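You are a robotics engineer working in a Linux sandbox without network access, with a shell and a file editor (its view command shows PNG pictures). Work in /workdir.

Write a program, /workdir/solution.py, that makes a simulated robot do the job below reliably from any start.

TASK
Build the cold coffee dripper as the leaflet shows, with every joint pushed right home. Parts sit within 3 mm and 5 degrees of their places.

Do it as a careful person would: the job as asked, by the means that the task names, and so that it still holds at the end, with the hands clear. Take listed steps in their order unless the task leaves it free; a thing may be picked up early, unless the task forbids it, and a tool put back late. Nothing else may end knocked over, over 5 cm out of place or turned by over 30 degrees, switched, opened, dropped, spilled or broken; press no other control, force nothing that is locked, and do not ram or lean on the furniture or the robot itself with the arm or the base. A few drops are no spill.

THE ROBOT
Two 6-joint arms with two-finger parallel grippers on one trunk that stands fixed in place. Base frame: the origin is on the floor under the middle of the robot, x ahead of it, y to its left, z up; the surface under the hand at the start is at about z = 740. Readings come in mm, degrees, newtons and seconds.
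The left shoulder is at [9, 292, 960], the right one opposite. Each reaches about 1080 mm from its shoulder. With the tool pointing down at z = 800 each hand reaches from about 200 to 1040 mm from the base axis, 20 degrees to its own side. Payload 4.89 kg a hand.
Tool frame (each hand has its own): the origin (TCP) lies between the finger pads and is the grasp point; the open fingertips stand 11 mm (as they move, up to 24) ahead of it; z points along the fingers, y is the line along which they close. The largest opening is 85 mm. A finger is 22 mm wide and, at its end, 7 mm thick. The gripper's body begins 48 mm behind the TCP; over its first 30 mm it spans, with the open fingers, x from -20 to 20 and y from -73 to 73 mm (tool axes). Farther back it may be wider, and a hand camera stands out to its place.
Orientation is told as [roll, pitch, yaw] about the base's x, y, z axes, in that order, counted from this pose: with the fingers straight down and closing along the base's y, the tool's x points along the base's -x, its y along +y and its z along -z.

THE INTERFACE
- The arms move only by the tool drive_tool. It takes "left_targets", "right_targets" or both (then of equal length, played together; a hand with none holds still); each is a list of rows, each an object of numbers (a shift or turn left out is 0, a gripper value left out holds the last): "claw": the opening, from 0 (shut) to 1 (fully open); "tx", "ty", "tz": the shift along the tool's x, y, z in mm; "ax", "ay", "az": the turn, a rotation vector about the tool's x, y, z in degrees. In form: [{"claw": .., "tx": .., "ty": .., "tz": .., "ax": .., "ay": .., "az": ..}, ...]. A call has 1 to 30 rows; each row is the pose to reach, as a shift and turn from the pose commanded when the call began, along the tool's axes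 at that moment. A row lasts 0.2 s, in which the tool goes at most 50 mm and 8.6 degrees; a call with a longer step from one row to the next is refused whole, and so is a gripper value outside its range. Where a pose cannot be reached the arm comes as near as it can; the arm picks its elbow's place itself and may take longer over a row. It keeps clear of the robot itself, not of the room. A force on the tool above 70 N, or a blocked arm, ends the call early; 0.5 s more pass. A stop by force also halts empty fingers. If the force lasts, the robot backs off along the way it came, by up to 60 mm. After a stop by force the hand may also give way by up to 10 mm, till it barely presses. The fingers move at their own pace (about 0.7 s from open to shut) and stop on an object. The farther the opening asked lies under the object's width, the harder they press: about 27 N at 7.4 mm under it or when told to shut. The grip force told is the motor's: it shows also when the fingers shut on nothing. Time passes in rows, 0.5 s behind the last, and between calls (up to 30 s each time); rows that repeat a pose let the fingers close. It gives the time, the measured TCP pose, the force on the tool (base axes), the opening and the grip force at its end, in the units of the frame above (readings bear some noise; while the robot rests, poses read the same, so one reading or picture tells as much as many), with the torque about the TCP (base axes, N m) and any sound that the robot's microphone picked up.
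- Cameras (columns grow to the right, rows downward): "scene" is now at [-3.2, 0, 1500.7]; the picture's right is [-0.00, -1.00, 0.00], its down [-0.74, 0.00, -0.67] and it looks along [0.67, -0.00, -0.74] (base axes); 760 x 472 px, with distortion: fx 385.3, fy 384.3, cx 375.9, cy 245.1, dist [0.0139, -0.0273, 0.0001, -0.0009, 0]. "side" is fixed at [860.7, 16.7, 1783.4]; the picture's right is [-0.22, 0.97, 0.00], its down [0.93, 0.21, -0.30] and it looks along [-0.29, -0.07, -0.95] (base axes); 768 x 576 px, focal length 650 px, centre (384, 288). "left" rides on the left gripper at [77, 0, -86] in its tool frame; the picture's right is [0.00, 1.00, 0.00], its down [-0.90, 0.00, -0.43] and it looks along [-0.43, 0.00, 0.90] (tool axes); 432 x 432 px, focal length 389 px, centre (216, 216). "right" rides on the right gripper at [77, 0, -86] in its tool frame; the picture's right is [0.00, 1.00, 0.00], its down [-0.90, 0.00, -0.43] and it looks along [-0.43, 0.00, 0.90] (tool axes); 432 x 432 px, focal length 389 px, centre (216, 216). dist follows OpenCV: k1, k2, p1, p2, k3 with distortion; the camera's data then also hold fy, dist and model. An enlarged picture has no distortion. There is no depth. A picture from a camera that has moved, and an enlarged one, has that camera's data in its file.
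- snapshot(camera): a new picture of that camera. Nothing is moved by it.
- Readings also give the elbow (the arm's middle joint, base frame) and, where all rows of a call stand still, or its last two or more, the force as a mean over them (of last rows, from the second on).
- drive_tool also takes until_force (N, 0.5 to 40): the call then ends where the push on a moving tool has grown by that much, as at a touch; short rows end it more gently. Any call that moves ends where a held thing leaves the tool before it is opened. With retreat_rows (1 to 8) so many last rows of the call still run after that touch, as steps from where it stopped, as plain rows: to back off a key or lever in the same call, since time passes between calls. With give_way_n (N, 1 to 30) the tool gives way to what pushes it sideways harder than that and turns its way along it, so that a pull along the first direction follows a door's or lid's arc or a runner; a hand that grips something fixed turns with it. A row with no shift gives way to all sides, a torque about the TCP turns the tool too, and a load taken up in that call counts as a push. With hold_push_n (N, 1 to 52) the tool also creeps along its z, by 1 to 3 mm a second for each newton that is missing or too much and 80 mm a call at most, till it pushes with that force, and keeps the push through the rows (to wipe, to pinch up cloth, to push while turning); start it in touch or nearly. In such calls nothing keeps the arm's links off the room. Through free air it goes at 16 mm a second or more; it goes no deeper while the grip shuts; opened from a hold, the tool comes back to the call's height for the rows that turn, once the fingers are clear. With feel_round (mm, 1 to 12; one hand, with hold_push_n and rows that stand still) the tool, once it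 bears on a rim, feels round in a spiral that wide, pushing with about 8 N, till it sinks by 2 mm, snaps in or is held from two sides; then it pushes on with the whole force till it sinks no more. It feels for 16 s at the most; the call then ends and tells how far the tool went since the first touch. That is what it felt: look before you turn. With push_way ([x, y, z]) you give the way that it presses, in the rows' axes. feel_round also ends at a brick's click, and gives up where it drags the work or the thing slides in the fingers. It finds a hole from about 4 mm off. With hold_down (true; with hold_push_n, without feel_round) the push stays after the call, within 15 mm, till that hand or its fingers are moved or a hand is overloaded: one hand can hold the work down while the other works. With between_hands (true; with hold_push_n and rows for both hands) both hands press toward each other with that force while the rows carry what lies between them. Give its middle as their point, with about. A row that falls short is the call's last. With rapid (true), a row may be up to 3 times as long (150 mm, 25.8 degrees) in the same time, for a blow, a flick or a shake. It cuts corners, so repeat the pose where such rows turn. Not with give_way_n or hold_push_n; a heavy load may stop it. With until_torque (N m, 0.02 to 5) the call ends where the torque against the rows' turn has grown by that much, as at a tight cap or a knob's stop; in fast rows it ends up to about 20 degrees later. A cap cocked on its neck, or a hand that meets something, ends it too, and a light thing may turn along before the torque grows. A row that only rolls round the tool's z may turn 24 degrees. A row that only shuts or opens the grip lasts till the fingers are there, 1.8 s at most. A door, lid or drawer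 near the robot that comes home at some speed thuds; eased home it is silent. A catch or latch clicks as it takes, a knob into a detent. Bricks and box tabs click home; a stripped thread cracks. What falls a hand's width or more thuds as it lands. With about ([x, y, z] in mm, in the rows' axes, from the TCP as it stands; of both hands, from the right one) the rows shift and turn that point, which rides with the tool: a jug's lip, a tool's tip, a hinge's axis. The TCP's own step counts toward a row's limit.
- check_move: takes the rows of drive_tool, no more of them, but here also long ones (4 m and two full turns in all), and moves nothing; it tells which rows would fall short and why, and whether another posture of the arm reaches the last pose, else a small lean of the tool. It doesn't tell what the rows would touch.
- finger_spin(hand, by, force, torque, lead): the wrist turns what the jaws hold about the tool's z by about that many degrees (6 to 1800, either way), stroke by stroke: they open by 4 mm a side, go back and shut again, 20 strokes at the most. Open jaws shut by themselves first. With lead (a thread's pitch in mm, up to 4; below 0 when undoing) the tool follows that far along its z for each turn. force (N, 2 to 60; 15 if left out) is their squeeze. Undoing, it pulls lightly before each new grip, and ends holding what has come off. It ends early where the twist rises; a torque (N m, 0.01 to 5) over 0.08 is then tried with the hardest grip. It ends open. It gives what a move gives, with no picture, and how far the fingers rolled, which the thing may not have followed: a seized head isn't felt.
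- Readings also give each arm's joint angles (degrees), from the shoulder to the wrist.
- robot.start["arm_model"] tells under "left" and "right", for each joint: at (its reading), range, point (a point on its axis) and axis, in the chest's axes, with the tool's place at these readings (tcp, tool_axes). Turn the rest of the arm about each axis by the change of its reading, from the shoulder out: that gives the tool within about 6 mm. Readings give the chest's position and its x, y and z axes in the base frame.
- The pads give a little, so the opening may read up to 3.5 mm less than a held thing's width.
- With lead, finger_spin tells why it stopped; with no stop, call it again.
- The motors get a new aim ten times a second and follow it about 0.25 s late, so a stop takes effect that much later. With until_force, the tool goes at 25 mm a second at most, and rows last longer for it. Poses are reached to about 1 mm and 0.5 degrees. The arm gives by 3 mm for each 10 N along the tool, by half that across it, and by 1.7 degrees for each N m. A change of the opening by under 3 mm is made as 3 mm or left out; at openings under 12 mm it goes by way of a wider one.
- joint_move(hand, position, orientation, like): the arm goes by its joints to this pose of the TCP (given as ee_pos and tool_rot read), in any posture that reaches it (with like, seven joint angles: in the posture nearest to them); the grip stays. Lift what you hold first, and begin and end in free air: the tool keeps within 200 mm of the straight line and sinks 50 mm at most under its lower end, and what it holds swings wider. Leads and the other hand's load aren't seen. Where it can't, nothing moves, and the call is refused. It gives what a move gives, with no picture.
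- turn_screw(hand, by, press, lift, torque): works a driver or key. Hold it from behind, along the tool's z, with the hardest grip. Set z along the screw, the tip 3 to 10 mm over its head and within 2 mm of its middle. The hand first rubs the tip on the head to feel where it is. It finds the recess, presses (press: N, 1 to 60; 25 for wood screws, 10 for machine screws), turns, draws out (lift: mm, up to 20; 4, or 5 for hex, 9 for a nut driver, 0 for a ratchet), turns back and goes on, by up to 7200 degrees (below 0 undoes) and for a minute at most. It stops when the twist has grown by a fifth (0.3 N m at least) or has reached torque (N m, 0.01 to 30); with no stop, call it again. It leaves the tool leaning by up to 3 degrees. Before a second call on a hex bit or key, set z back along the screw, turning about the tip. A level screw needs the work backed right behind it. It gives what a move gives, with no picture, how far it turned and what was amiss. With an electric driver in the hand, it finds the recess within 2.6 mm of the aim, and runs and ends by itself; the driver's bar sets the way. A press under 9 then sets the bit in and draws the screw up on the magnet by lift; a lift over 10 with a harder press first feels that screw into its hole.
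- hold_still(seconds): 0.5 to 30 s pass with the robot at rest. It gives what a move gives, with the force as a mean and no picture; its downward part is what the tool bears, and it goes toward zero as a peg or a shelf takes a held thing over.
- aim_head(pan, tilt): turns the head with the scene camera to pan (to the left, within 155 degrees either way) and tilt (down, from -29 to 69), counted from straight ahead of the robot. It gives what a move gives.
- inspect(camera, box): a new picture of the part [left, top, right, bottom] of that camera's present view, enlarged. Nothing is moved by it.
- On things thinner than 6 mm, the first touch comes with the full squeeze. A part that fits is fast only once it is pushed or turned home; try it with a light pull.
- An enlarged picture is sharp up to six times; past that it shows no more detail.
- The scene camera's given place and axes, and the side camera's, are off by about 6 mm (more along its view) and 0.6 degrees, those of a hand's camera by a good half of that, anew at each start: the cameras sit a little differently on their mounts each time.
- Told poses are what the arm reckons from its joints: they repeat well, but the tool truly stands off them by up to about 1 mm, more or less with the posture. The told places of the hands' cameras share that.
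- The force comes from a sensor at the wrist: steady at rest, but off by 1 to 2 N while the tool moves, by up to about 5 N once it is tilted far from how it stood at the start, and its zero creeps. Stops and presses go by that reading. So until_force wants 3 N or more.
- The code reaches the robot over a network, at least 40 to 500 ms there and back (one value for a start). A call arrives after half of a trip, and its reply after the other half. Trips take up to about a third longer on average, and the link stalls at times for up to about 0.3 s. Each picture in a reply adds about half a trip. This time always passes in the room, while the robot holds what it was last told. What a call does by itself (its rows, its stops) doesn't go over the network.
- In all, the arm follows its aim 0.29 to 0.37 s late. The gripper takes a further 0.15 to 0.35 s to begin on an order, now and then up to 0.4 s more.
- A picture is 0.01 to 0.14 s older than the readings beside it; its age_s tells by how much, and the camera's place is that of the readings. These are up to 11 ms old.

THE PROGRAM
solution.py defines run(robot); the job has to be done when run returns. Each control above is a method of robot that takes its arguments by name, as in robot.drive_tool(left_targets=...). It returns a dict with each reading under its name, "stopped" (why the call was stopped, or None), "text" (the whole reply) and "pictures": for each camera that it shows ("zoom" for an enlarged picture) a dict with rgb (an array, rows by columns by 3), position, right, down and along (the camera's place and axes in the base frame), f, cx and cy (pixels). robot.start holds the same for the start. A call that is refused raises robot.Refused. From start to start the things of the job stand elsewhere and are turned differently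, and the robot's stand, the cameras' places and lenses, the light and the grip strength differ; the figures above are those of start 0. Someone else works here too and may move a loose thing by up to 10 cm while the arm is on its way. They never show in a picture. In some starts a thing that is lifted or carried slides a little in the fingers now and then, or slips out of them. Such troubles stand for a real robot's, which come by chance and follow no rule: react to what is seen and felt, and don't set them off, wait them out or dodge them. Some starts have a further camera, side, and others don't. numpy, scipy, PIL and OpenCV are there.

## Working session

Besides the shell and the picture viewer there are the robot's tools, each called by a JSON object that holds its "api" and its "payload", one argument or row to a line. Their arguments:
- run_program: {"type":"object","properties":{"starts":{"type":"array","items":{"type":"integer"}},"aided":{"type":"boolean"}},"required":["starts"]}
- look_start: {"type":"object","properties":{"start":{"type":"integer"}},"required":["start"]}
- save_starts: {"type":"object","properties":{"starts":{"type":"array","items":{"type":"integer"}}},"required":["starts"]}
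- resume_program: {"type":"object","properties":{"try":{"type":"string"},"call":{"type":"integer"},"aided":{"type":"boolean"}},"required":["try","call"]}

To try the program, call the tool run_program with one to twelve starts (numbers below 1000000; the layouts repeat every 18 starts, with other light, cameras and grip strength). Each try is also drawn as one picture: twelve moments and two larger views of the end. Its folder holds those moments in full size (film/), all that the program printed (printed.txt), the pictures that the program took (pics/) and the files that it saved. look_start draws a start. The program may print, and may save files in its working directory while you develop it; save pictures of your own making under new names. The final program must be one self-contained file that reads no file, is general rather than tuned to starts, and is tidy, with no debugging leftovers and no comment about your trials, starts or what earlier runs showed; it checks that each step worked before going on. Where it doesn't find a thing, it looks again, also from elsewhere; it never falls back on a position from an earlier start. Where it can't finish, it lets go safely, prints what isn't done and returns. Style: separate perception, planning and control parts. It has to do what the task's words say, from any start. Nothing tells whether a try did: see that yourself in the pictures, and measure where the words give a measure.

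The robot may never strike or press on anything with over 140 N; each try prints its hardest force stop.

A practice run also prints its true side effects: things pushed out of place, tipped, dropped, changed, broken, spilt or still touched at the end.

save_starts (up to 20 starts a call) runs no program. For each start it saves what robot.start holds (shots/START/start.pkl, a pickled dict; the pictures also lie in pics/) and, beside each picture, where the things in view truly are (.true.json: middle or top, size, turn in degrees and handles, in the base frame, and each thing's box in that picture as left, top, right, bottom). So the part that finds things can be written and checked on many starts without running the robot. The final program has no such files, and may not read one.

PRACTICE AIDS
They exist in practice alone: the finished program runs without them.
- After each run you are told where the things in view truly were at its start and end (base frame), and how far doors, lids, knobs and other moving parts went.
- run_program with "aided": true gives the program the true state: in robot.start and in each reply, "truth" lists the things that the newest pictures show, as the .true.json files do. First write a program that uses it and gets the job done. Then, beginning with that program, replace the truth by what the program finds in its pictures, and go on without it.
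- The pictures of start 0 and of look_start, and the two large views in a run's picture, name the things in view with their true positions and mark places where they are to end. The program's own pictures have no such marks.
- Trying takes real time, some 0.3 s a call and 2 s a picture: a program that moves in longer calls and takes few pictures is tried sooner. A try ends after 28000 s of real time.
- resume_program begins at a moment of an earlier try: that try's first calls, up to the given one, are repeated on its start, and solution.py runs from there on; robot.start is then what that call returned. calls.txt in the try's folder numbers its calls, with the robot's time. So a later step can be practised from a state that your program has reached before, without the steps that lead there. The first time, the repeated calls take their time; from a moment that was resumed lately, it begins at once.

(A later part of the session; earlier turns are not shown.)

View /workdir/v.png

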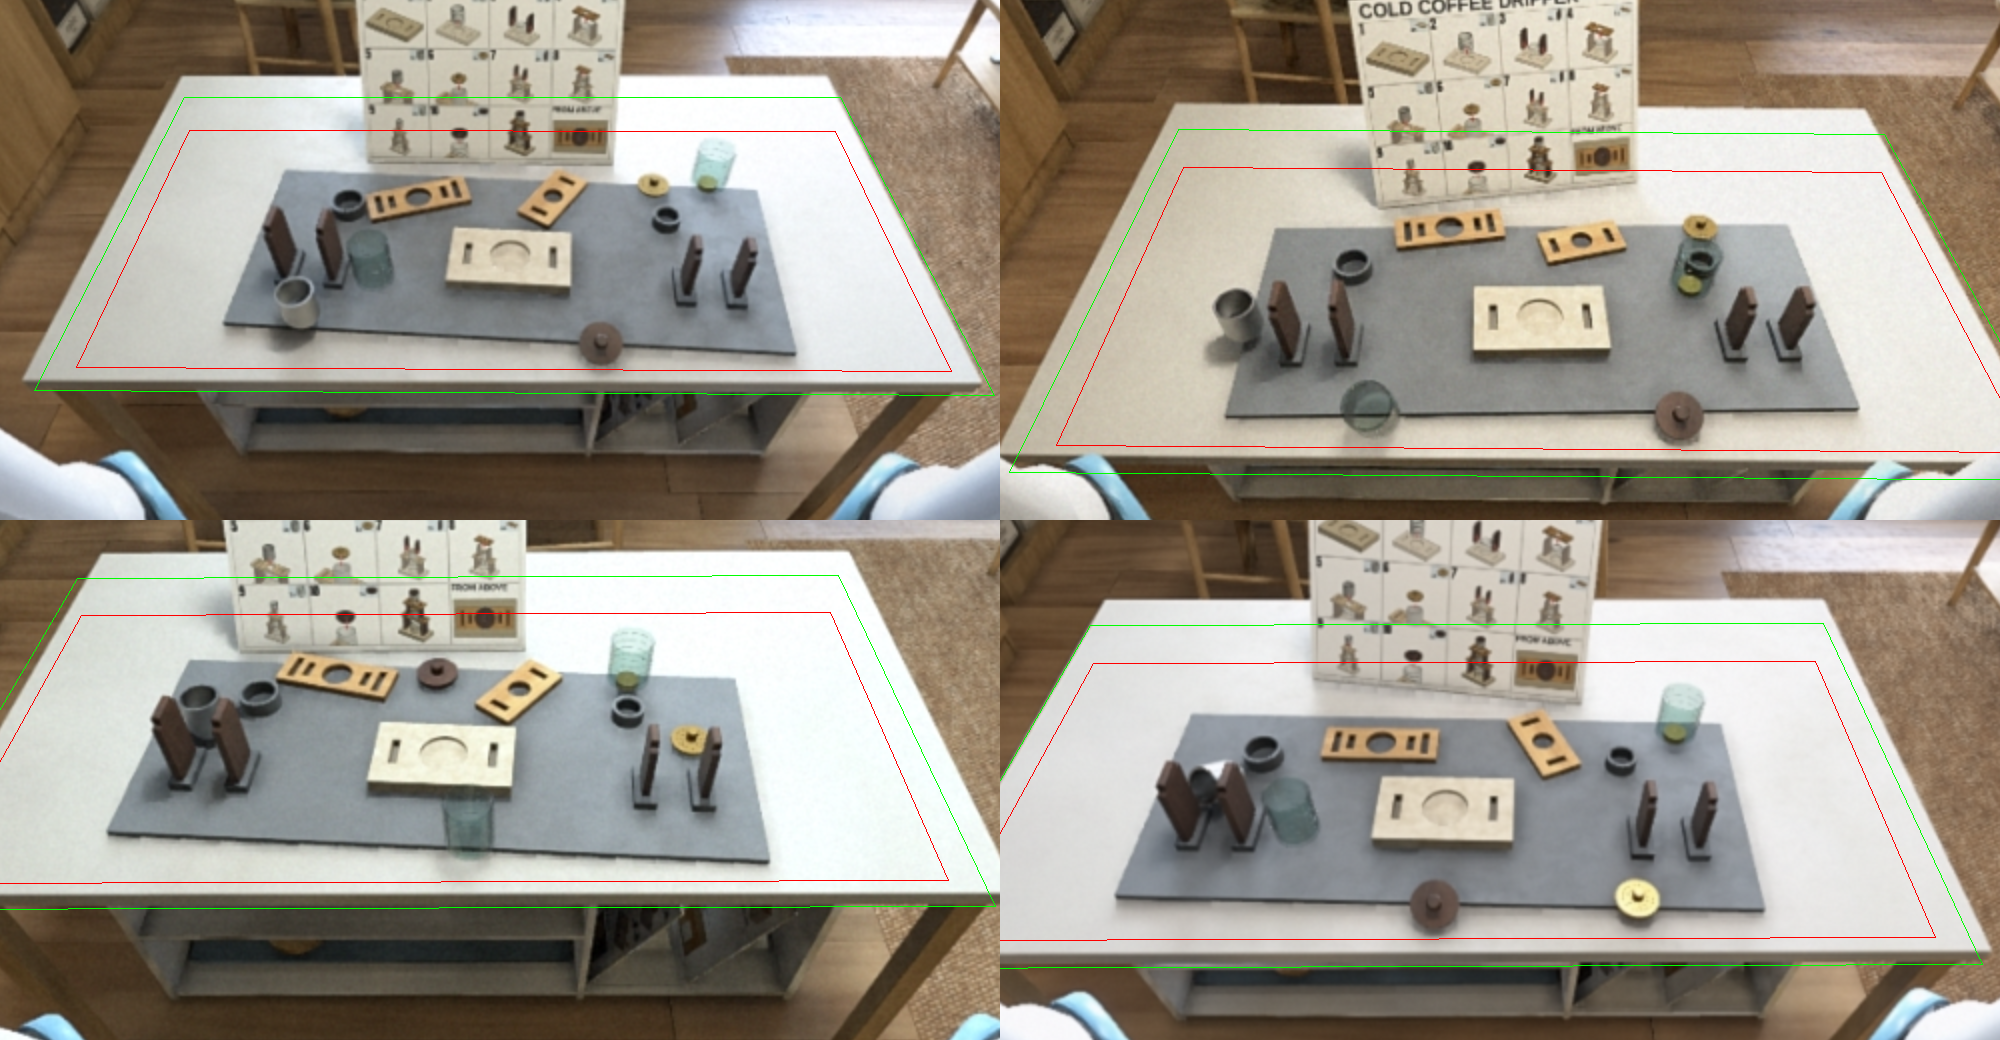

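```bash
cd /workdir && wc -l src/* && cat src/g_job.py
```

```text
  270 src/a_geometry.py
  161 src/b_kit.py
  289 src/c_perception.py
  291 src/d_scene.py
  264 src/e_planning.py
  154 src/f_control.py
  423 src/g_job.py
 1852 total


# ======================================================================================
# The job
# ======================================================================================

class Builder:
    PRESS_FORCE = 48.0

    def __init__(self, robot):
        self.link = Link(robot)
        self.head = Head(self.link)
        self.hands = [Hand(self.link, side) for side in ("left", "right")]
        self.arms = [hand.arm for hand in self.hands]
        self.busy_hand = self.hands[0]
        self.scene = Scene()

    # ---- Getting about

    def park(self, hand):
        if np.abs(untwist(inverse(hand.arm.rest) @ hand.pose)).max() > 5:
            hand.travel(hand.arm.rest, self.scene.bodies())

    def take_turn(self, hand):
        """Only one hand at a time is over the work."""
        self.busy_hand = hand
        for other in self.hands:
            if other is not hand:
                self.park(other)

    def nearer_hand(self, point):
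        return min(self.hands, key=lambda hand: np.linalg.norm(hand.arm.foot - point))

    def views_of(self, hand, points, distance, blockers, enlarge=True, **wishes):
        self.take_turn(hand)
        views = []
        for tool in plan_viewpoints(hand.arm, hand.aim, points, distance, self.scene.bodies(), blockers, **wishes):
            hand.travel(tool, self.scene.bodies(), FULL_OPENING)
            views.append(hand.look(points if enlarge else None))
        return views

    # ---- Getting to know the scene

    def prepare(self):
        for hand in self.hands:
            self.park(hand)
        self.head.face(0, 50)
        self.locate_base()
        for hand in self.hands:
            self.calibrate(hand)
        self.park(self.hands[-1])
        self.calibrate_head()
        self.locate_board()
        self.locate_leaflet()
        self.locate_parts()

    def locate_base(self):
        for half_x, half_y, half_yaw in ((170, 180, 12), (280, 400, 45)):
            places = grid(np.arange(600 - half_x, 600 + half_x, 4), np.arange(-half_y, half_y, 4))
            corners = grid(600 + (half_x + 60) * np.array([-1, 1]), (-half_y - 90, half_y + 90), (TABLE_Z,))
            found = self.scene.find_base([self.head.look(corners)], places, range(-half_yaw, half_yaw + 1, 3))
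            if found.support > 0.55:
                return self.scene.put_base(found.pose)
        raise Trouble("the base is nowhere to be seen")

    def calibrate(self, hand):
        """Find where the camera sits on the hand, and where the base lies, from views all round it."""
        scene, views, sign = self.scene, [], hand.arm.sign
        self.take_turn(hand)
        for aim_y, distance, yaw, lean in ((80, 280, 0, -15), (0, 210, 30, 25), (-60, 250, 85, 0), (-80, 250, 0, 0),
                                           (80, 250, -20, 0), (60, 250, -85, 0), (0, 230, -140, 0)):
            tool = aiming(apply(scene.base.pose, (0, sign * aim_y, BASE.height)), distance, sign * yaw, lean)
            if hand.arm.posture(tool).strain[0] < 0.9:
                hand.travel(tool, scene.bodies())
                views.append(hand.look())
        yaws = untwist(scene.base.pose)[5] + np.array([-2, 0, 2])
        found = scene.find_base(views, scene.places_round(scene.base.middle, 32, 32), yaws)
        for _ in range(3):
            hand.mount, found = calibrate_hand(views, found.pose, hand.mount)
        note("calibrate", hand, found, views)  #DBG
        if found.support < 0.6:
            raise Trouble(f"the {hand.side} camera does not show the base clearly")
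        scene.put_base(found.pose)

    def calibrate_head(self):
        scene = self.scene
        bodies = [scene.base, scene.board, *scene.fixtures]
        views = [self.head.look(apply(body.pose, body.shape.hull * 1.2)) for body in (scene.base, scene.board)]
        yaws = untwist(scene.base.pose)[5] + np.array([-1.5, 0, 1.5])
        seen = scene.find_base(views, scene.places_round(scene.base.middle, 40, 40), yaws)
        move = seen.pose @ inverse(scene.base.pose)
        found = fit([Body(body.shape, move @ body.pose) for body in bodies], views, (8, 8, 8, 1, 1, 1), reach=5)
        self.head.correction = inverse(found.move @ move) @ self.head.correction

    def locate_board(self):
        scene = self.scene
        found = scene.find_board([self.head.look(scene.board.surroundings(120))])
        note("board", found)  #DBG
        if BOARD.difference(found.pose, scene.board.pose) > 10:
            scene.lay_out(found.pose)

    def relocate_tower(self):
        """Look whether someone has moved the base, and follow it if so."""
        scene, base = self.scene, self.scene.base
        self.park(self.busy_hand)
        views = [self.head.look(base.surroundings(130))]
        yaws = untwist(base.pose)[5] + np.arange(-45, 46, 3)
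        found = scene.find_base(views, scene.places_round(base.middle, 120, 120), yaws)
        here = fit([base], views, (2, 2, 1, FIXED, FIXED, 1), scene.things(but=base))
        note("relocate", found, here)  #DBG
        if found.support > max(here.support + 0.2, 0.5):
            scene.move_tower(found.pose @ inverse(base.pose))

    def locate_leaflet(self):
        scene = self.scene
        view = self.head.look(apply(scene.board.pose, grid((150, 480), (-400, 400), (0, 260))))
        scene.leaflet.pose = scene.find_leaflet([view]).pose

    def survey(self, scale=1.0, count=1, slant=10):
        """Views from all over the board, and beyond it as far as the scale says."""
        scene = self.scene
        for hand in self.hands:
            self.park(hand)
        zones = scene.zones(scale)
        views = [self.head.look(zone) for zone in zones]
        for zone in zones:
            views += self.views_of(self.nearer_hand(zone.mean(axis=0)), zone, 340, [scene.leaflet, *scene.tower],
                                   enlarge=False, count=count, slant=slant)
        note("survey", views)  #DBG
        return views

    def confirm(self, part):
        """Fix a loose part's pose from close by; False if it is not clearly seen near where it was expected."""
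        scene, expected = self.scene, part.middle
        for _ in range(2):
            aim = part.middle
            views = self.views_of(self.nearer_hand(aim), part.surroundings(12), 200, scene.things(but=part))
            found = scene.refine_widely(part, views)
            note("measure", part, found, views)  #DBG
            if not is_plausible(part.shape, found):
                break
            part.pose = scene.settled(part.shape, found.pose)
            if np.linalg.norm(part.middle - aim) < 12:
                break
        if found.support < CONVINCING:
            part.mirages, part.pose = (*part.mirages, expected), None
            part.glimpse = max(part.glimpse or found, found, key=lambda each: each.support)
        return part.pose is not None

    def locate_parts(self, **wishes):
        """Bring the loose parts' poses up to date: from afar, and where that leaves doubt, from close by."""
        views = self.survey(**wishes)
        for part in self.scene.doubted(views):
            self.confirm(part)
        for _ in range(3):
            if all([self.confirm(part) for part in self.scene.find_missing(views)]):
                break

    def measure(self, part):
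        """Fix a loose part's pose; if it is not where it was, look for it ever more widely."""
        part.mirages, part.glimpse = (), None
        for wishes in ({}, {"scale": 1.3, "count": 2, "slant": 25}):
            if part.pose is not None and self.confirm(part):
                return
            self.locate_parts(**wishes)
        if part.pose is None:
            part.pose = self.scene.seat_of(part)
        if not self.confirm(part):
            if not is_plausible(part.shape, part.glimpse):
                raise Trouble("it is nowhere to be seen")
            part.pose = self.scene.settled(part.shape, part.glimpse.pose)

    def seek_dropped(self, part):
        """Look for a part under the hand that lost it, and for what it may have knocked."""
        likely = (part.origin, self.scene.seat_of(part))
        part.pose = min(likely, key=lambda place: np.linalg.norm((place - self.busy_hand.pose)[:2, 3]))
        part.mirages = ()
        self.locate_parts()

    def height_in_seat(self, part):
        """Look how far above home a part stands; infinite if it does not stand in its seat."""
        scene = self.scene
        points = np.vstack([body.surroundings(5) for body in (part, *scene.carriers(part))])
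        for slant in (45, 25):
            views = self.views_of(self.busy_hand, points, 230, [], slant=slant)
            scene.align_tower(part, views)
            found = scene.refine(part, views, part.pose)
            note("tower", part, found, views)  #DBG
            if found.support > 0.5:
                part.pose = found.pose
                beside, above, angle = scene.misfit(part)
                if beside < 3 and angle < 6:
                    return above
        return np.inf

    def has_entered(self, part):
        """Whether a loose part has fallen so far into its seat that pulling it out would lift the tower."""
        seat, measured = self.scene.seat_of(part), part.pose
        offset = part.middle - apply(seat, part.shape.middle)
        if np.linalg.norm(offset) < part.entry + 5:
            part.pose = shift(*offset) @ seat
            if self.height_in_seat(part) < part.entry - 2:
                return True
        part.pose = measured
        return False

    # ---- Handling a part

    def sees(self, hand, part):
        """Whether the part lies before the fingers as thought; corrects its pose a little if so."""
        view = hand.look(part.surroundings(10))
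        found = fit([part], [view], (1, 1, 0.2, 0.3, 0.3, 0.5), self.scene.things(but=part))
        note("recheck", part, found, [view])  #DBG
        if found.support > 0.4:
            part.pose = self.scene.settled(part.shape, found.pose)
        return found.support > 0.4

    def close_on(self, hand, part, plan):
        """From before a part, bring the fingers round it and shut them; gives what went wrong, if anything."""
        if not self.sees(hand, part):
            return "it is not where it was seen"
        tool = part.pose @ plan.grip
        if hand.move(tool @ shift(z=-50), step=10) or hand.move(tool, step=5, until_force=5):
            return "the fingers did not get to it"
        if not self.sees(hand, part):
            return "it is not between the fingers"
        hand.set_opening(0)
        note("gripped", part, hand)  #DBG
        return "the fingers missed it" if abs(hand.opening - plan.width + 0.5) > 3.5 else None

    def take(self, part, plan):
        """Grip a part as planned and lift it; gives the hand."""
        hand, tool = self.hands[self.arms.index(plan.arm)], plan.start @ plan.grip
        note("plan", part, plan)  #DBG
        part.pose = plan.start
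        self.take_turn(hand)
        hand.travel(tool @ shift(z=-STANDOFF), self.scene.bodies(), plan.opening)
        failure = self.close_on(hand, part, plan)
        if failure:
            part.failed_grips += (tool,)
            hand.set_opening(plan.opening)
            hand.move(tool @ shift(z=-STANDOFF), step=15)
            raise Trouble(failure)
        centred = inverse(hand.pose) @ part.pose
        centred = shift(y=-(centred @ plan.grip)[1, 3]) @ centred
        hand.load, part.origin, part.pose = Load(part.shape, centred, hand.opening), part.pose, None
        hand.lift(35, step=8)
        return hand

    def measure_load(self, hand, part):
        """Look how the part lies in the fingers; gives the view and how far it has slid."""
        view = hand.look()
        held = Body(part.shape, view.tool @ hand.load.pose)
        found = self.scene.refine_held(held, view)
        note("held", part, hand, found, [view])  #DBG
        if found.support < 0.4:
            return view, np.inf
        hand.load.pose = inverse(view.tool) @ found.pose
        return view, part.shape.difference(found.pose, held.pose)

    def lay_down(self, hand, part, goal):
        """Put the held part down loose, in that pose."""
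        hand.travel(shift(z=45) @ goal @ inverse(hand.load.pose), self.scene.bodies())
        self.measure_load(hand, part)
        tool = goal @ inverse(hand.load.pose)
        if not hand.move(shift(z=35) @ tool, step=4, until_force=4):
            hand.move(shift(z=-5) @ tool, step=4, until_force=4)
        part.pose = hand.pose @ hand.load.pose
        hand.let_go()

    def line_up(self, hand, part, goal_turn):
        """Bring the held part over its seat and measure both; gives the tool's pose with the part home."""
        scene, seat_sought = self.scene, False

        def home():
            return scene.seat_of(part) @ goal_turn @ inverse(hand.load.pose)

        for _ in range(4):
            hand.travel(shift(z=part.entry + 38) @ home(), scene.bodies())
            view, slide = self.measure_load(hand, part)
            if slide < 3:
                held = Body(part.shape, view.tool @ hand.load.pose)
                if scene.align_tower(part, [view], [held]) > 0.4 or seat_sought:
                    return home()
                self.relocate_tower()
                seat_sought = True
        raise Trouble("it cannot be made out in the fingers")

    def set_in(self, hand, part, goal_turn):
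        """Lead the held part into its seat, push as hard as the grip allows, and let go."""
        scene, entered = self.scene, max(part.entry - 3, 6)

        def height():
            return (hand.pose @ hand.load.pose - scene.seat_of(part))[2, 3]

        for _ in range(3):
            home = self.line_up(hand, part, goal_turn)
            hand.move(shift(z=part.entry + 14) @ home, step=8)
            note("hover", part, hand, home)  #DBG
            hand.move(shift(z=-3) @ home, step=2, until_force=6)
            note("touch", part, hand, home)  #DBG
            force = 0.6 * hand.reading("finger_force")
            for feel in ({}, {"feel_round": 4}):
                hand.push_down(force, **feel)
                note("push", part, hand, home)  #DBG
                if height() > entered:
                    self.measure_load(hand, part)
                if height() < entered:
                    part.pose = shift(z=max(height(), 0)) @ scene.seat_of(part)
                    return hand.let_go()
            hand.lift(20)
        raise Trouble("it does not go into its seat")

    def mount(self, part):
        """Fetch a part and set it in; one that lies badly is first laid down elsewhere."""
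        scene = self.scene
        for _ in range(3):
            self.measure(part)
            if self.has_entered(part):
                return
            seat = scene.seat_of(part)
            plan = plan_transfer(self.arms, part, seat, scene, HOLDS[part.shape])
            if plan:
                return self.set_in(self.take(part, plan), part, plan.goal_turn)
            plan, goal = plan_detour(self.arms, part, seat, scene)
            if not plan:
                break
            self.lay_down(self.take(part, plan), part, goal @ plan.goal_turn)
        raise Trouble("it cannot be gripped where it lies")

    def press(self, part):
        """Press a part down with the shut fingers."""
        arm, tools = plan_press(self.arms, part, self.scene.base, self.busy_hand.arm)
        hand = self.hands[self.arms.index(arm)]
        self.take_turn(hand)
        for tool in tools:
            hand.travel(shift(z=part.mouth + 25) @ tool, self.scene.bodies(), 0)
            early = hand.move(shift(z=10) @ tool, step=5, until_force=6)
            touched = not early and hand.move(shift(z=-12) @ tool, step=3, until_force=6)
            note("felt", part, hand, tool)  #DBG
            if touched:
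                hand.push_down(self.PRESS_FORCE)
                note("pressed", part, hand, tool)  #DBG
            hand.lift(part.mouth + 30)
            if not touched:
                raise Trouble("the fingers did not find its top where it was seen")

    def press_home(self, part):
        """Press a part until it is seen to be home; one that is not counts as loose again."""
        height = self.height_in_seat(part)
        for tolerance in (1.2, 1.8, 2.6):
            if np.isfinite(height):
                self.press(part)
                height = self.height_in_seat(part)
                if height < tolerance:
                    return
        part.mounted = False
        raise Trouble("it does not go right home" if np.isfinite(height) else "it does not stand in its seat")

    def put_back(self, part):
        """Return a part that is still in the hand to where it was taken from."""
        if self.busy_hand.load is not None:
            self.lay_down(self.busy_hand, part, part.origin)

    def install(self, part):
        """Get a part home, from whatever state the last attempt has left."""
        self.put_back(part)
        if part.pose is None and part.origin is not None:
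            self.seek_dropped(part)
        if not part.mounted:
            self.mount(part)
            part.mounted = True
        self.press_home(part)

    # ---- The whole job

    def inspect_dripper(self):
        """The names of the parts that are seen out of their places in the finished dripper."""
        scene = self.scene
        points = np.vstack([part.surroundings(5) for part in scene.tower])
        views = self.views_of(self.busy_hand, points, 360, [], count=3, slant=52)
        scene.move_tower(fit([scene.base], views, (2, 2, 1, FIXED, FIXED, 0.5), scene.things(but=scene.base)).move)
        astray = []
        for part in scene.tower[1:]:
            found = fit([part], views, (2, 2, 1, 1, 1, 1), scene.things(but=part))
            off = np.linalg.norm(apply(found.pose - scene.base.pose @ part.seat, part.shape.middle))
            note("final", part, found, off, views if part.name == "lid" else None)  #DBG
            if found.support < 0.3 or off > 3 or angle_between(found.pose[:3, 2], UP) > 5:
                astray.append(part.name)
        return astray

    def build(self):
        undone = self.scene.loose
        try:
            persist("the survey", self.prepare, attempts=3)
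            while undone:
                persist(f"the {undone[0].name}", lambda: self.install(undone[0]), attempts=10)
                undone.pop(0)
            astray = self.inspect_dripper()
            print(f"Built, but seen out of place: {', '.join(astray)}." if astray else "The dripper is built.")
        except Trouble as trouble:
            print(f"Stopped: {trouble}. Not done: {', '.join(part.name for part in undone) or 'the last look'}.")
        for hand in sorted(self.hands, key=lambda hand: hand is not self.busy_hand):
            try:
                if hand.load is not None:
                    self.put_back(undone[0])
                self.park(hand)
            except Trouble as trouble:
                print(f"The {hand.side} hand could not be cleared: {trouble}.")


def persist(name, step, attempts):
    """Do a step, beginning it anew whenever it goes wrong."""
    for _ in range(attempts):
        try:
            return step()
        except Trouble as trouble:
            print(f"Trouble with {name}: {trouble}.")
    raise Trouble(f"gave up on {name}")


def run(robot):
    Builder(robot).build()
```

```bash
cd /workdir && cat src/d_scene.py
```

```text
def set_down(shape, attitudes, places, ground, rises=(0,)):
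    """Trials with the shape's middle over each place, in each attitude, and by each rise above the ground."""
    tiles = np.unique(places // 120, axis=0, return_inverse=True)[1].ravel()
    for attitude in attitudes:
        start = attitude @ shift(*-shape.middle)
        hull = apply(start, shape.hull)
        low = hull[hull[:, 2] < hull[:, 2].min() + 23]
        shifts = np.c_[places, (ground(places[:, None] + low[:, :2]) - low[:, 2]).max(axis=1)]
        for tile in np.unique(tiles):
            yield start, np.vstack([shifts[tiles == tile] + rise * UP for rise in rises])


def nearby(shape, guess, reach, angle, count=3):
    """Trials that are shifted from the guess by up to `reach`, and turned about each axis by up to the angle."""
    steps, angles = np.linspace(-reach, reach, 9), np.linspace(-angle, angle, count)
    return [(guess @ shift(*shape.middle) @ turn(*turns) @ shift(*-shape.middle), grid(steps, steps, steps[2:-2]))
            for turns in grid(angles, angles, (0,) if shape.is_round else angles)]


def usual_attitudes(shape):
    """Flat shapes lie on a face and round ones stand; a vessel may also lie on its side."""
    if not shape.is_round:
        return [turn(z=yaw) @ lying(shape) for yaw in range(0, 180, 5)]
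    return [np.eye(4)] + [turn(z=yaw) @ turn(y=90) for yaw in range(0, 360, 8) if shape in VESSELS]


def all_attitudes(shape):
    if shape.is_round:
        return [turn(z=yaw) @ turn(y=tilt) for tilt in range(0, 181, 15)
                for yaw in np.linspace(0, 360, 1 + int(0.6 * shape.radius * np.sin(np.radians(tilt))), endpoint=False)]
    poises = [turn(x=pitch) @ turn(y=roll) @ lying(shape) for pitch in range(-70, 71, 14) for roll in range(0, 180, 30)]
    return [turn(z=yaw) @ poise for yaw in range(0, 180, 10) for poise in poises + [np.eye(4)]]


@dataclass
class Search:
    """How to seek a part: in which attitudes and how far above the ground, at how many places that are a step
    apart, with what tolerance for its edges, how many guesses are followed up, and which support is enough."""
    attitudes: callable
    rises: tuple
    places: int
    step: float
    tolerance: float
    guesses: int
    enough: float


QUICK = Search(usual_attitudes, (0,), 5000, 4, 3, 12, 0.6)
THOROUGH = Search(all_attitudes, (0, 9, 18), 400, 8, 4.5, 24, 0.42)
CONVINCING = 0.7  # the support that leaves no doubt


def is_plausible(shape, found):
    """Whether a Fit from close by is worth acting on; the edges of vessels show less clearly."""
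    return found.support > (0.55 if shape in VESSELS else 0.66)


class Scene:
    """What is known of the things on the table."""

    def __init__(self):
        self.parts = new_kit()
        self.base = self.parts["base"]
        self.base.mounted = True
        self.table = Body(TABLE, shift(600, 0, TABLE_Z - TABLE.height))
        self.board, self.leaflet, self.fixtures = Body(BOARD), Body(LEAFLET), []

    def lay_out(self, board_pose):
        """Place the board with its fixtures, and expect the uprights in their holders."""
        self.board.pose = board_pose
        self.table.pose[2, 3] = board_pose[2, 3] - TABLE.height
        self.fixtures = [Body(shape, board_pose @ place) for shape, place in FIXTURES]
        for shape, places in HOLDERS.items():
            for part, place in zip((part for part in self.loose if part.shape is shape), places):
                part.pose = board_pose @ place @ shift(z=1.5)

    def put_base(self, base_pose):
        """Place the base, and expect the board round it."""
        self.base.pose = base_pose
        self.lay_out(base_pose @ inverse(BASE_ON_BOARD))

    @property
    def tower(self):
        return [part for part in self.parts.values() if part.mounted]

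    @property
    def loose(self):
        return [part for part in self.parts.values() if not part.mounted]

    def move_tower(self, move):
        for part in self.tower:
            part.pose = move @ part.pose

    def carriers(self, part):
        return [self.parts[name] for name in part.rests_on]

    def seat_of(self, part):
        """Where the part belongs, going by how the tops of its carriers stand."""
        offsets = [apply(carrier.pose - self.base.pose @ carrier.seat, (0, 0, carrier.shape.height))
                   for carrier in self.carriers(part)]
        return shift(*np.mean(offsets, axis=0)) @ self.base.pose @ part.seat

    def misfit(self, part):
        """How far a part stands beside its seat and above it, and by what angle it is turned."""
        off = untwist(inverse(self.seat_of(part)) @ part.pose)
        angle = angle_between(part.pose[:3, 2], UP) if part.shape.is_round else np.linalg.norm(off[3:])
        return np.hypot(*off[:2]), off[2], angle

    def things(self, but=None):
        """The known bodies that stand on the ground."""
        bodies = [*self.parts.values(), *self.fixtures, self.leaflet]
        return [body for body in bodies if body.pose is not None and body is not but]

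    def grounds(self):
        return [body for body in (self.table, self.board) if body.pose is not None]

    def bodies(self, but=None):
        return self.things(but) + self.grounds()

    def ground(self, places):
        """The height of the table, the board or the tower's topmost plate at places (x, y)."""
        heights = np.full(places.shape[:-1], self.board.pose[2, 3])
        for body in (self.board, *(part for part in self.tower if isinstance(part.shape, Plate))):
            over = (np.abs((places - body.pose[:2, 3]) @ body.pose[:2, :2]) < body.shape.half[:2]).all(axis=-1)
            heights[over] = body.pose[2, 3] + body.shape.height
        return heights

    def resting(self, shape, attitude, place):
        """The pose of a shape that rests in that attitude with its middle over the place."""
        start, shifts = next(set_down(shape, [attitude], place[None], self.ground))
        return shift(*shifts[0]) @ start

    def settled(self, shape, measured):
        """A measured pose, raised if it would reach a little into the ground."""
        hull = apply(measured, shape.hull)
        depths = self.ground(hull[:, :2]) - hull[:, 2]
        return shift(z=depths[depths < 2].max(initial=0)) @ measured

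    def free_places(self, part):
        """The roomiest place (x, y) on either half of the board."""
        places = self.places_round(self.board.middle, 105, 330)[::3]
        points = np.c_[places, self.ground(places)]
        room = np.min([body.distance(points) for body in self.things(but=part)]
                      + [self.base.distance(points) - 50], axis=0)
        left = places[:, 1] > self.board.middle[1]
        return [places[half][np.argmax(room[half])] for half in (left, ~left)]

    def zones(self, scale):
        """The corners of patches that together cover the board and its surroundings."""
        return [apply(self.board.pose, grid((x - 130, x + 130), (y - 180, y + 180), (0, 70)) * (scale, scale, 1))
                for x, y in ((-115, 340), (115, 340), (115, 0), (-115, 0), (-115, -340), (115, -340))]

    def find_base(self, views, places, yaws):
        height = TABLE_Z + BOARD.height
        trials = set_down(BASE, [turn(z=yaw) for yaw in yaws], places, lambda at: np.full(at.shape[:-1], height))
        maps = edge_maps(views, (*places.mean(axis=0), height), 4)
        return best_fit(BASE, likely_poses(BASE, trials, maps, 4, 8), views, (8, 8, 4, FIXED, FIXED, 3))

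    def find_board(self, views):
        """The board's Fit with its fixtures, wherever on it the base has been put."""
        shifts = grid(np.arange(-120, 121, 4), np.arange(-120, 121, 4), (0,))
        trials = [(shift(*self.board.pose[:3, 3]) @ turn(z=yaw), shifts) for yaw in np.arange(-12, 12.1, 0.75)]
        guesses = likely_poses(BOARD, trials, edge_maps(views, self.board.middle, 4), 4, 10)
        fits = [fit([Body(BOARD, guess), *(Body(shape, guess @ place) for shape, place in FIXTURES)], views,
                    (5, 5, FIXED, FIXED, FIXED, 1), reach=5) for guess in (self.board.pose, *guesses)]
        return max(fits, key=lambda found: found.support)

    def find_leaflet(self, views):
        frame = self.board.pose
        shifts = grid(np.arange(160, 330, 6), np.arange(-220, 220, 6), (0,)) @ frame[:3, :3].T
        trials = [(frame @ turn(z=yaw) @ LEAFLET_LEAN, shifts) for yaw in range(-24, 25, 2)]
        maps = edge_maps(views, apply(frame, (300, 0, 130)), 6)
        return best_fit(LEAFLET, likely_poses(LEAFLET, trials, maps, 4, 10), views, (8, 8, 2, 0.5, 1, 2))

    def places_round(self, middle, half_x, half_y):
        """A fine grid of places (x, y), along the board's axes."""
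        offsets = grid(np.arange(-half_x, half_x + 1, 4), np.arange(-half_y, half_y + 1, 4))
        return middle[:2] + offsets @ self.board.pose[:2, :2].T

    def is_possible(self, part, where):
        """Whether the part would be over the table, and in the way of nothing, at that pose."""
        core = apply(where, part.shape.middle + part.shape.half * grid(*[(-0.6, 0, 0.6)] * 3))
        solids = [body for body in self.bodies(but=part) if body not in self.fixtures + self.carriers(part)]
        inside = np.any([body.distance(core) < 0 for body in solids], axis=0)
        place = (core.mean(axis=0) - self.board.middle)[:2]
        return inside.mean() < 0.25 and (TABLE_TOP[0] < place).all() and (place < TABLE_TOP[1]).all()

    def busy_places(self, part, maps, places, count):
        """So many of the places that are free for the part, round which the views show the most unexplained edges."""
        points = np.c_[places, self.ground(places) + 20]
        clutter, in_sight = np.sum([edge_map.clutter(points, 35 * edge_map.view.scale_at(points.mean(axis=0)))
                                    * edge_map.view.frames(points)[None] for edge_map in maps], axis=0)
        merit = clutter / (in_sight + 0.5)
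        for body in self.things(but=part):
            merit[body.distance(points) < -5] = 0
        for mirage in part.mirages:
            merit[np.linalg.norm(places - mirage[:2], axis=1) < 30] = 0
        return places[np.argsort(-merit)[:count]]

    def fit_part(self, part, guesses, views, spread, allowed=None):
        """The best Fit from the guesses, and from the poses in which the part looks nearly the same."""
        shape, others = part.shape, self.things(but=part)
        found = best_fit(shape, guesses, views, spread, others, allowed=allowed)
        if found.pose is None:
            return found
        alike = [found.pose @ move for move in LOOKALIKES.get(shape, [shift()])]
        return best_fit(shape, alike, views, spread, others, allowed=allowed)

    def search(self, part, views, area, how, aloft=()):
        """The best Fit of a part on the ground between two corners (x, y), or in the trials `aloft`."""
        shape, middle, known = part.shape, (*area.mean(axis=0), TABLE_Z + 30), [*self.things(but=part), self.board]
        coarse, fine = (edge_maps(views, middle, tolerance, known) for tolerance in (how.tolerance, 2))
        places = self.busy_places(part, coarse, grid(*(np.arange(*ends, how.step) for ends in area.T)), how.places)
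        trials = [*set_down(shape, how.attitudes(shape), places, self.ground, how.rises), *aloft]
        guesses = likely_poses(shape, trials, coarse, how.guesses, 2 * how.step)
        if how is THOROUGH:
            guesses = sum((likely_poses(shape, nearby(shape, guess, 8, 6), fine, 1, 0) for guess in guesses), [])
        return self.fit_part(part, guesses, views, (4, 4, 3, 6, 6, 6), lambda found: self.is_possible(part, found.pose))

    def doubted(self, views):
        """The loose parts that the views do not clearly show where they are thought to be."""
        doubtful = []
        for part in self.loose:
            if part.pose is not None:
                found = fit([part], views, (3, 3, 2, 3, 3, 3), self.things(but=part))
                note("find", "check", part, found)  #DBG
                if found.support > QUICK.enough:
                    part.pose = found.pose
                else:
                    doubtful.append(part)
        return doubtful

    def find_missing(self, views):
        """Seek the loose parts whose poses are not known; gives the finds that are open to doubt."""
        area, doubtful = self.board.middle[:2] + TABLE_TOP, []
        for how in (QUICK, THOROUGH):
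            fits, sought = {}, [part for part in self.loose if part.pose is None]
            while sought:
                fits.update({part: self.search(part, views, area, how) for part in sought if part not in fits})
                best = max(sought, key=lambda part: fits[part].support)
                note("find", how.attitudes.__name__, best, fits[best])  #DBG
                if fits[best].support < how.enough:
                    break
                best.pose = fits[best].pose
                sought.remove(best)
                if fits[best].support < CONVINCING:
                    doubtful.append(best)
                fits = {part: found for part, found in fits.items()
                        if found.pose is None or self.is_possible(part, found.pose)}
        return doubtful

    def refine(self, part, views, guess):
        """The best Fit of a part that is within a centimetre of the guessed pose."""
        maps = edge_maps(views, guess[:3, 3], 1.5)
        guesses = likely_poses(part.shape, nearby(part.shape, guess, 10, 5), maps, 5, 2)
        return self.fit_part(part, [guess, *guesses], views, (3, 3, 2, 4, 4, 4))

    def refine_widely(self, part, views):
        """The best Fit of a loose part, which may also have been nudged or have toppled."""
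        found = self.refine(part, views, part.pose)
        if found.support < CONVINCING:
            area = part.middle[:2] + np.array([[-40], [40]])
            other = self.search(part, views, area, THOROUGH, nearby(part.shape, part.pose, 32, 36, count=7))
            if other.support > found.support:
                return self.refine(part, views, other.pose)
        return found

    def refine_held(self, held, view):
        """The Fit of a held Body, which may have slid or swung between the finger pads."""
        tool = view.tool
        shifts = grid(np.arange(-20, 21, 2), (0,), np.arange(-12, 41, 2)) @ tool[:3, :3].T
        trials = [(tool @ turn(y=angle) @ inverse(tool) @ held.pose, shifts) for angle in range(-30, 31, 3)]
        guesses = likely_poses(held.shape, trials, edge_maps([view], held.middle, 1.5), 8, 2)
        slid = best_fit(held.shape, [held.pose, *guesses], [view], (2, 0.4, 1, 0.4, 2, 0.4), frame=tool)
        fast = fit([held], [view], (0.3, 0.3, 0.15, 0.2, 0.3, 0.2), reach=2, frame=tool)
        note("slide", slid, fast)  #DBG
        return slid if slid.support > fast.support + 0.04 else fast

    def align_tower(self, part, views, others=()):
        """Move the tower to where the views show the parts that take this one; gives their support."""
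        bodies = self.carriers(part)
        if bodies[0].shape is TANK:
            bodies += self.carriers(bodies[0])
        slack = (1.5, 1.5, 1.0 if len(views) > 1 else 0.2, FIXED, FIXED, FIXED if bodies[0].shape.is_round else 0.3)
        found = fit(bodies, views, slack, [*(body for body in self.tower if body not in bodies), *others])
        note("align", part, found)  #DBG
        if found.support > 0.4:
            self.move_tower(found.move)
        return found.support
```

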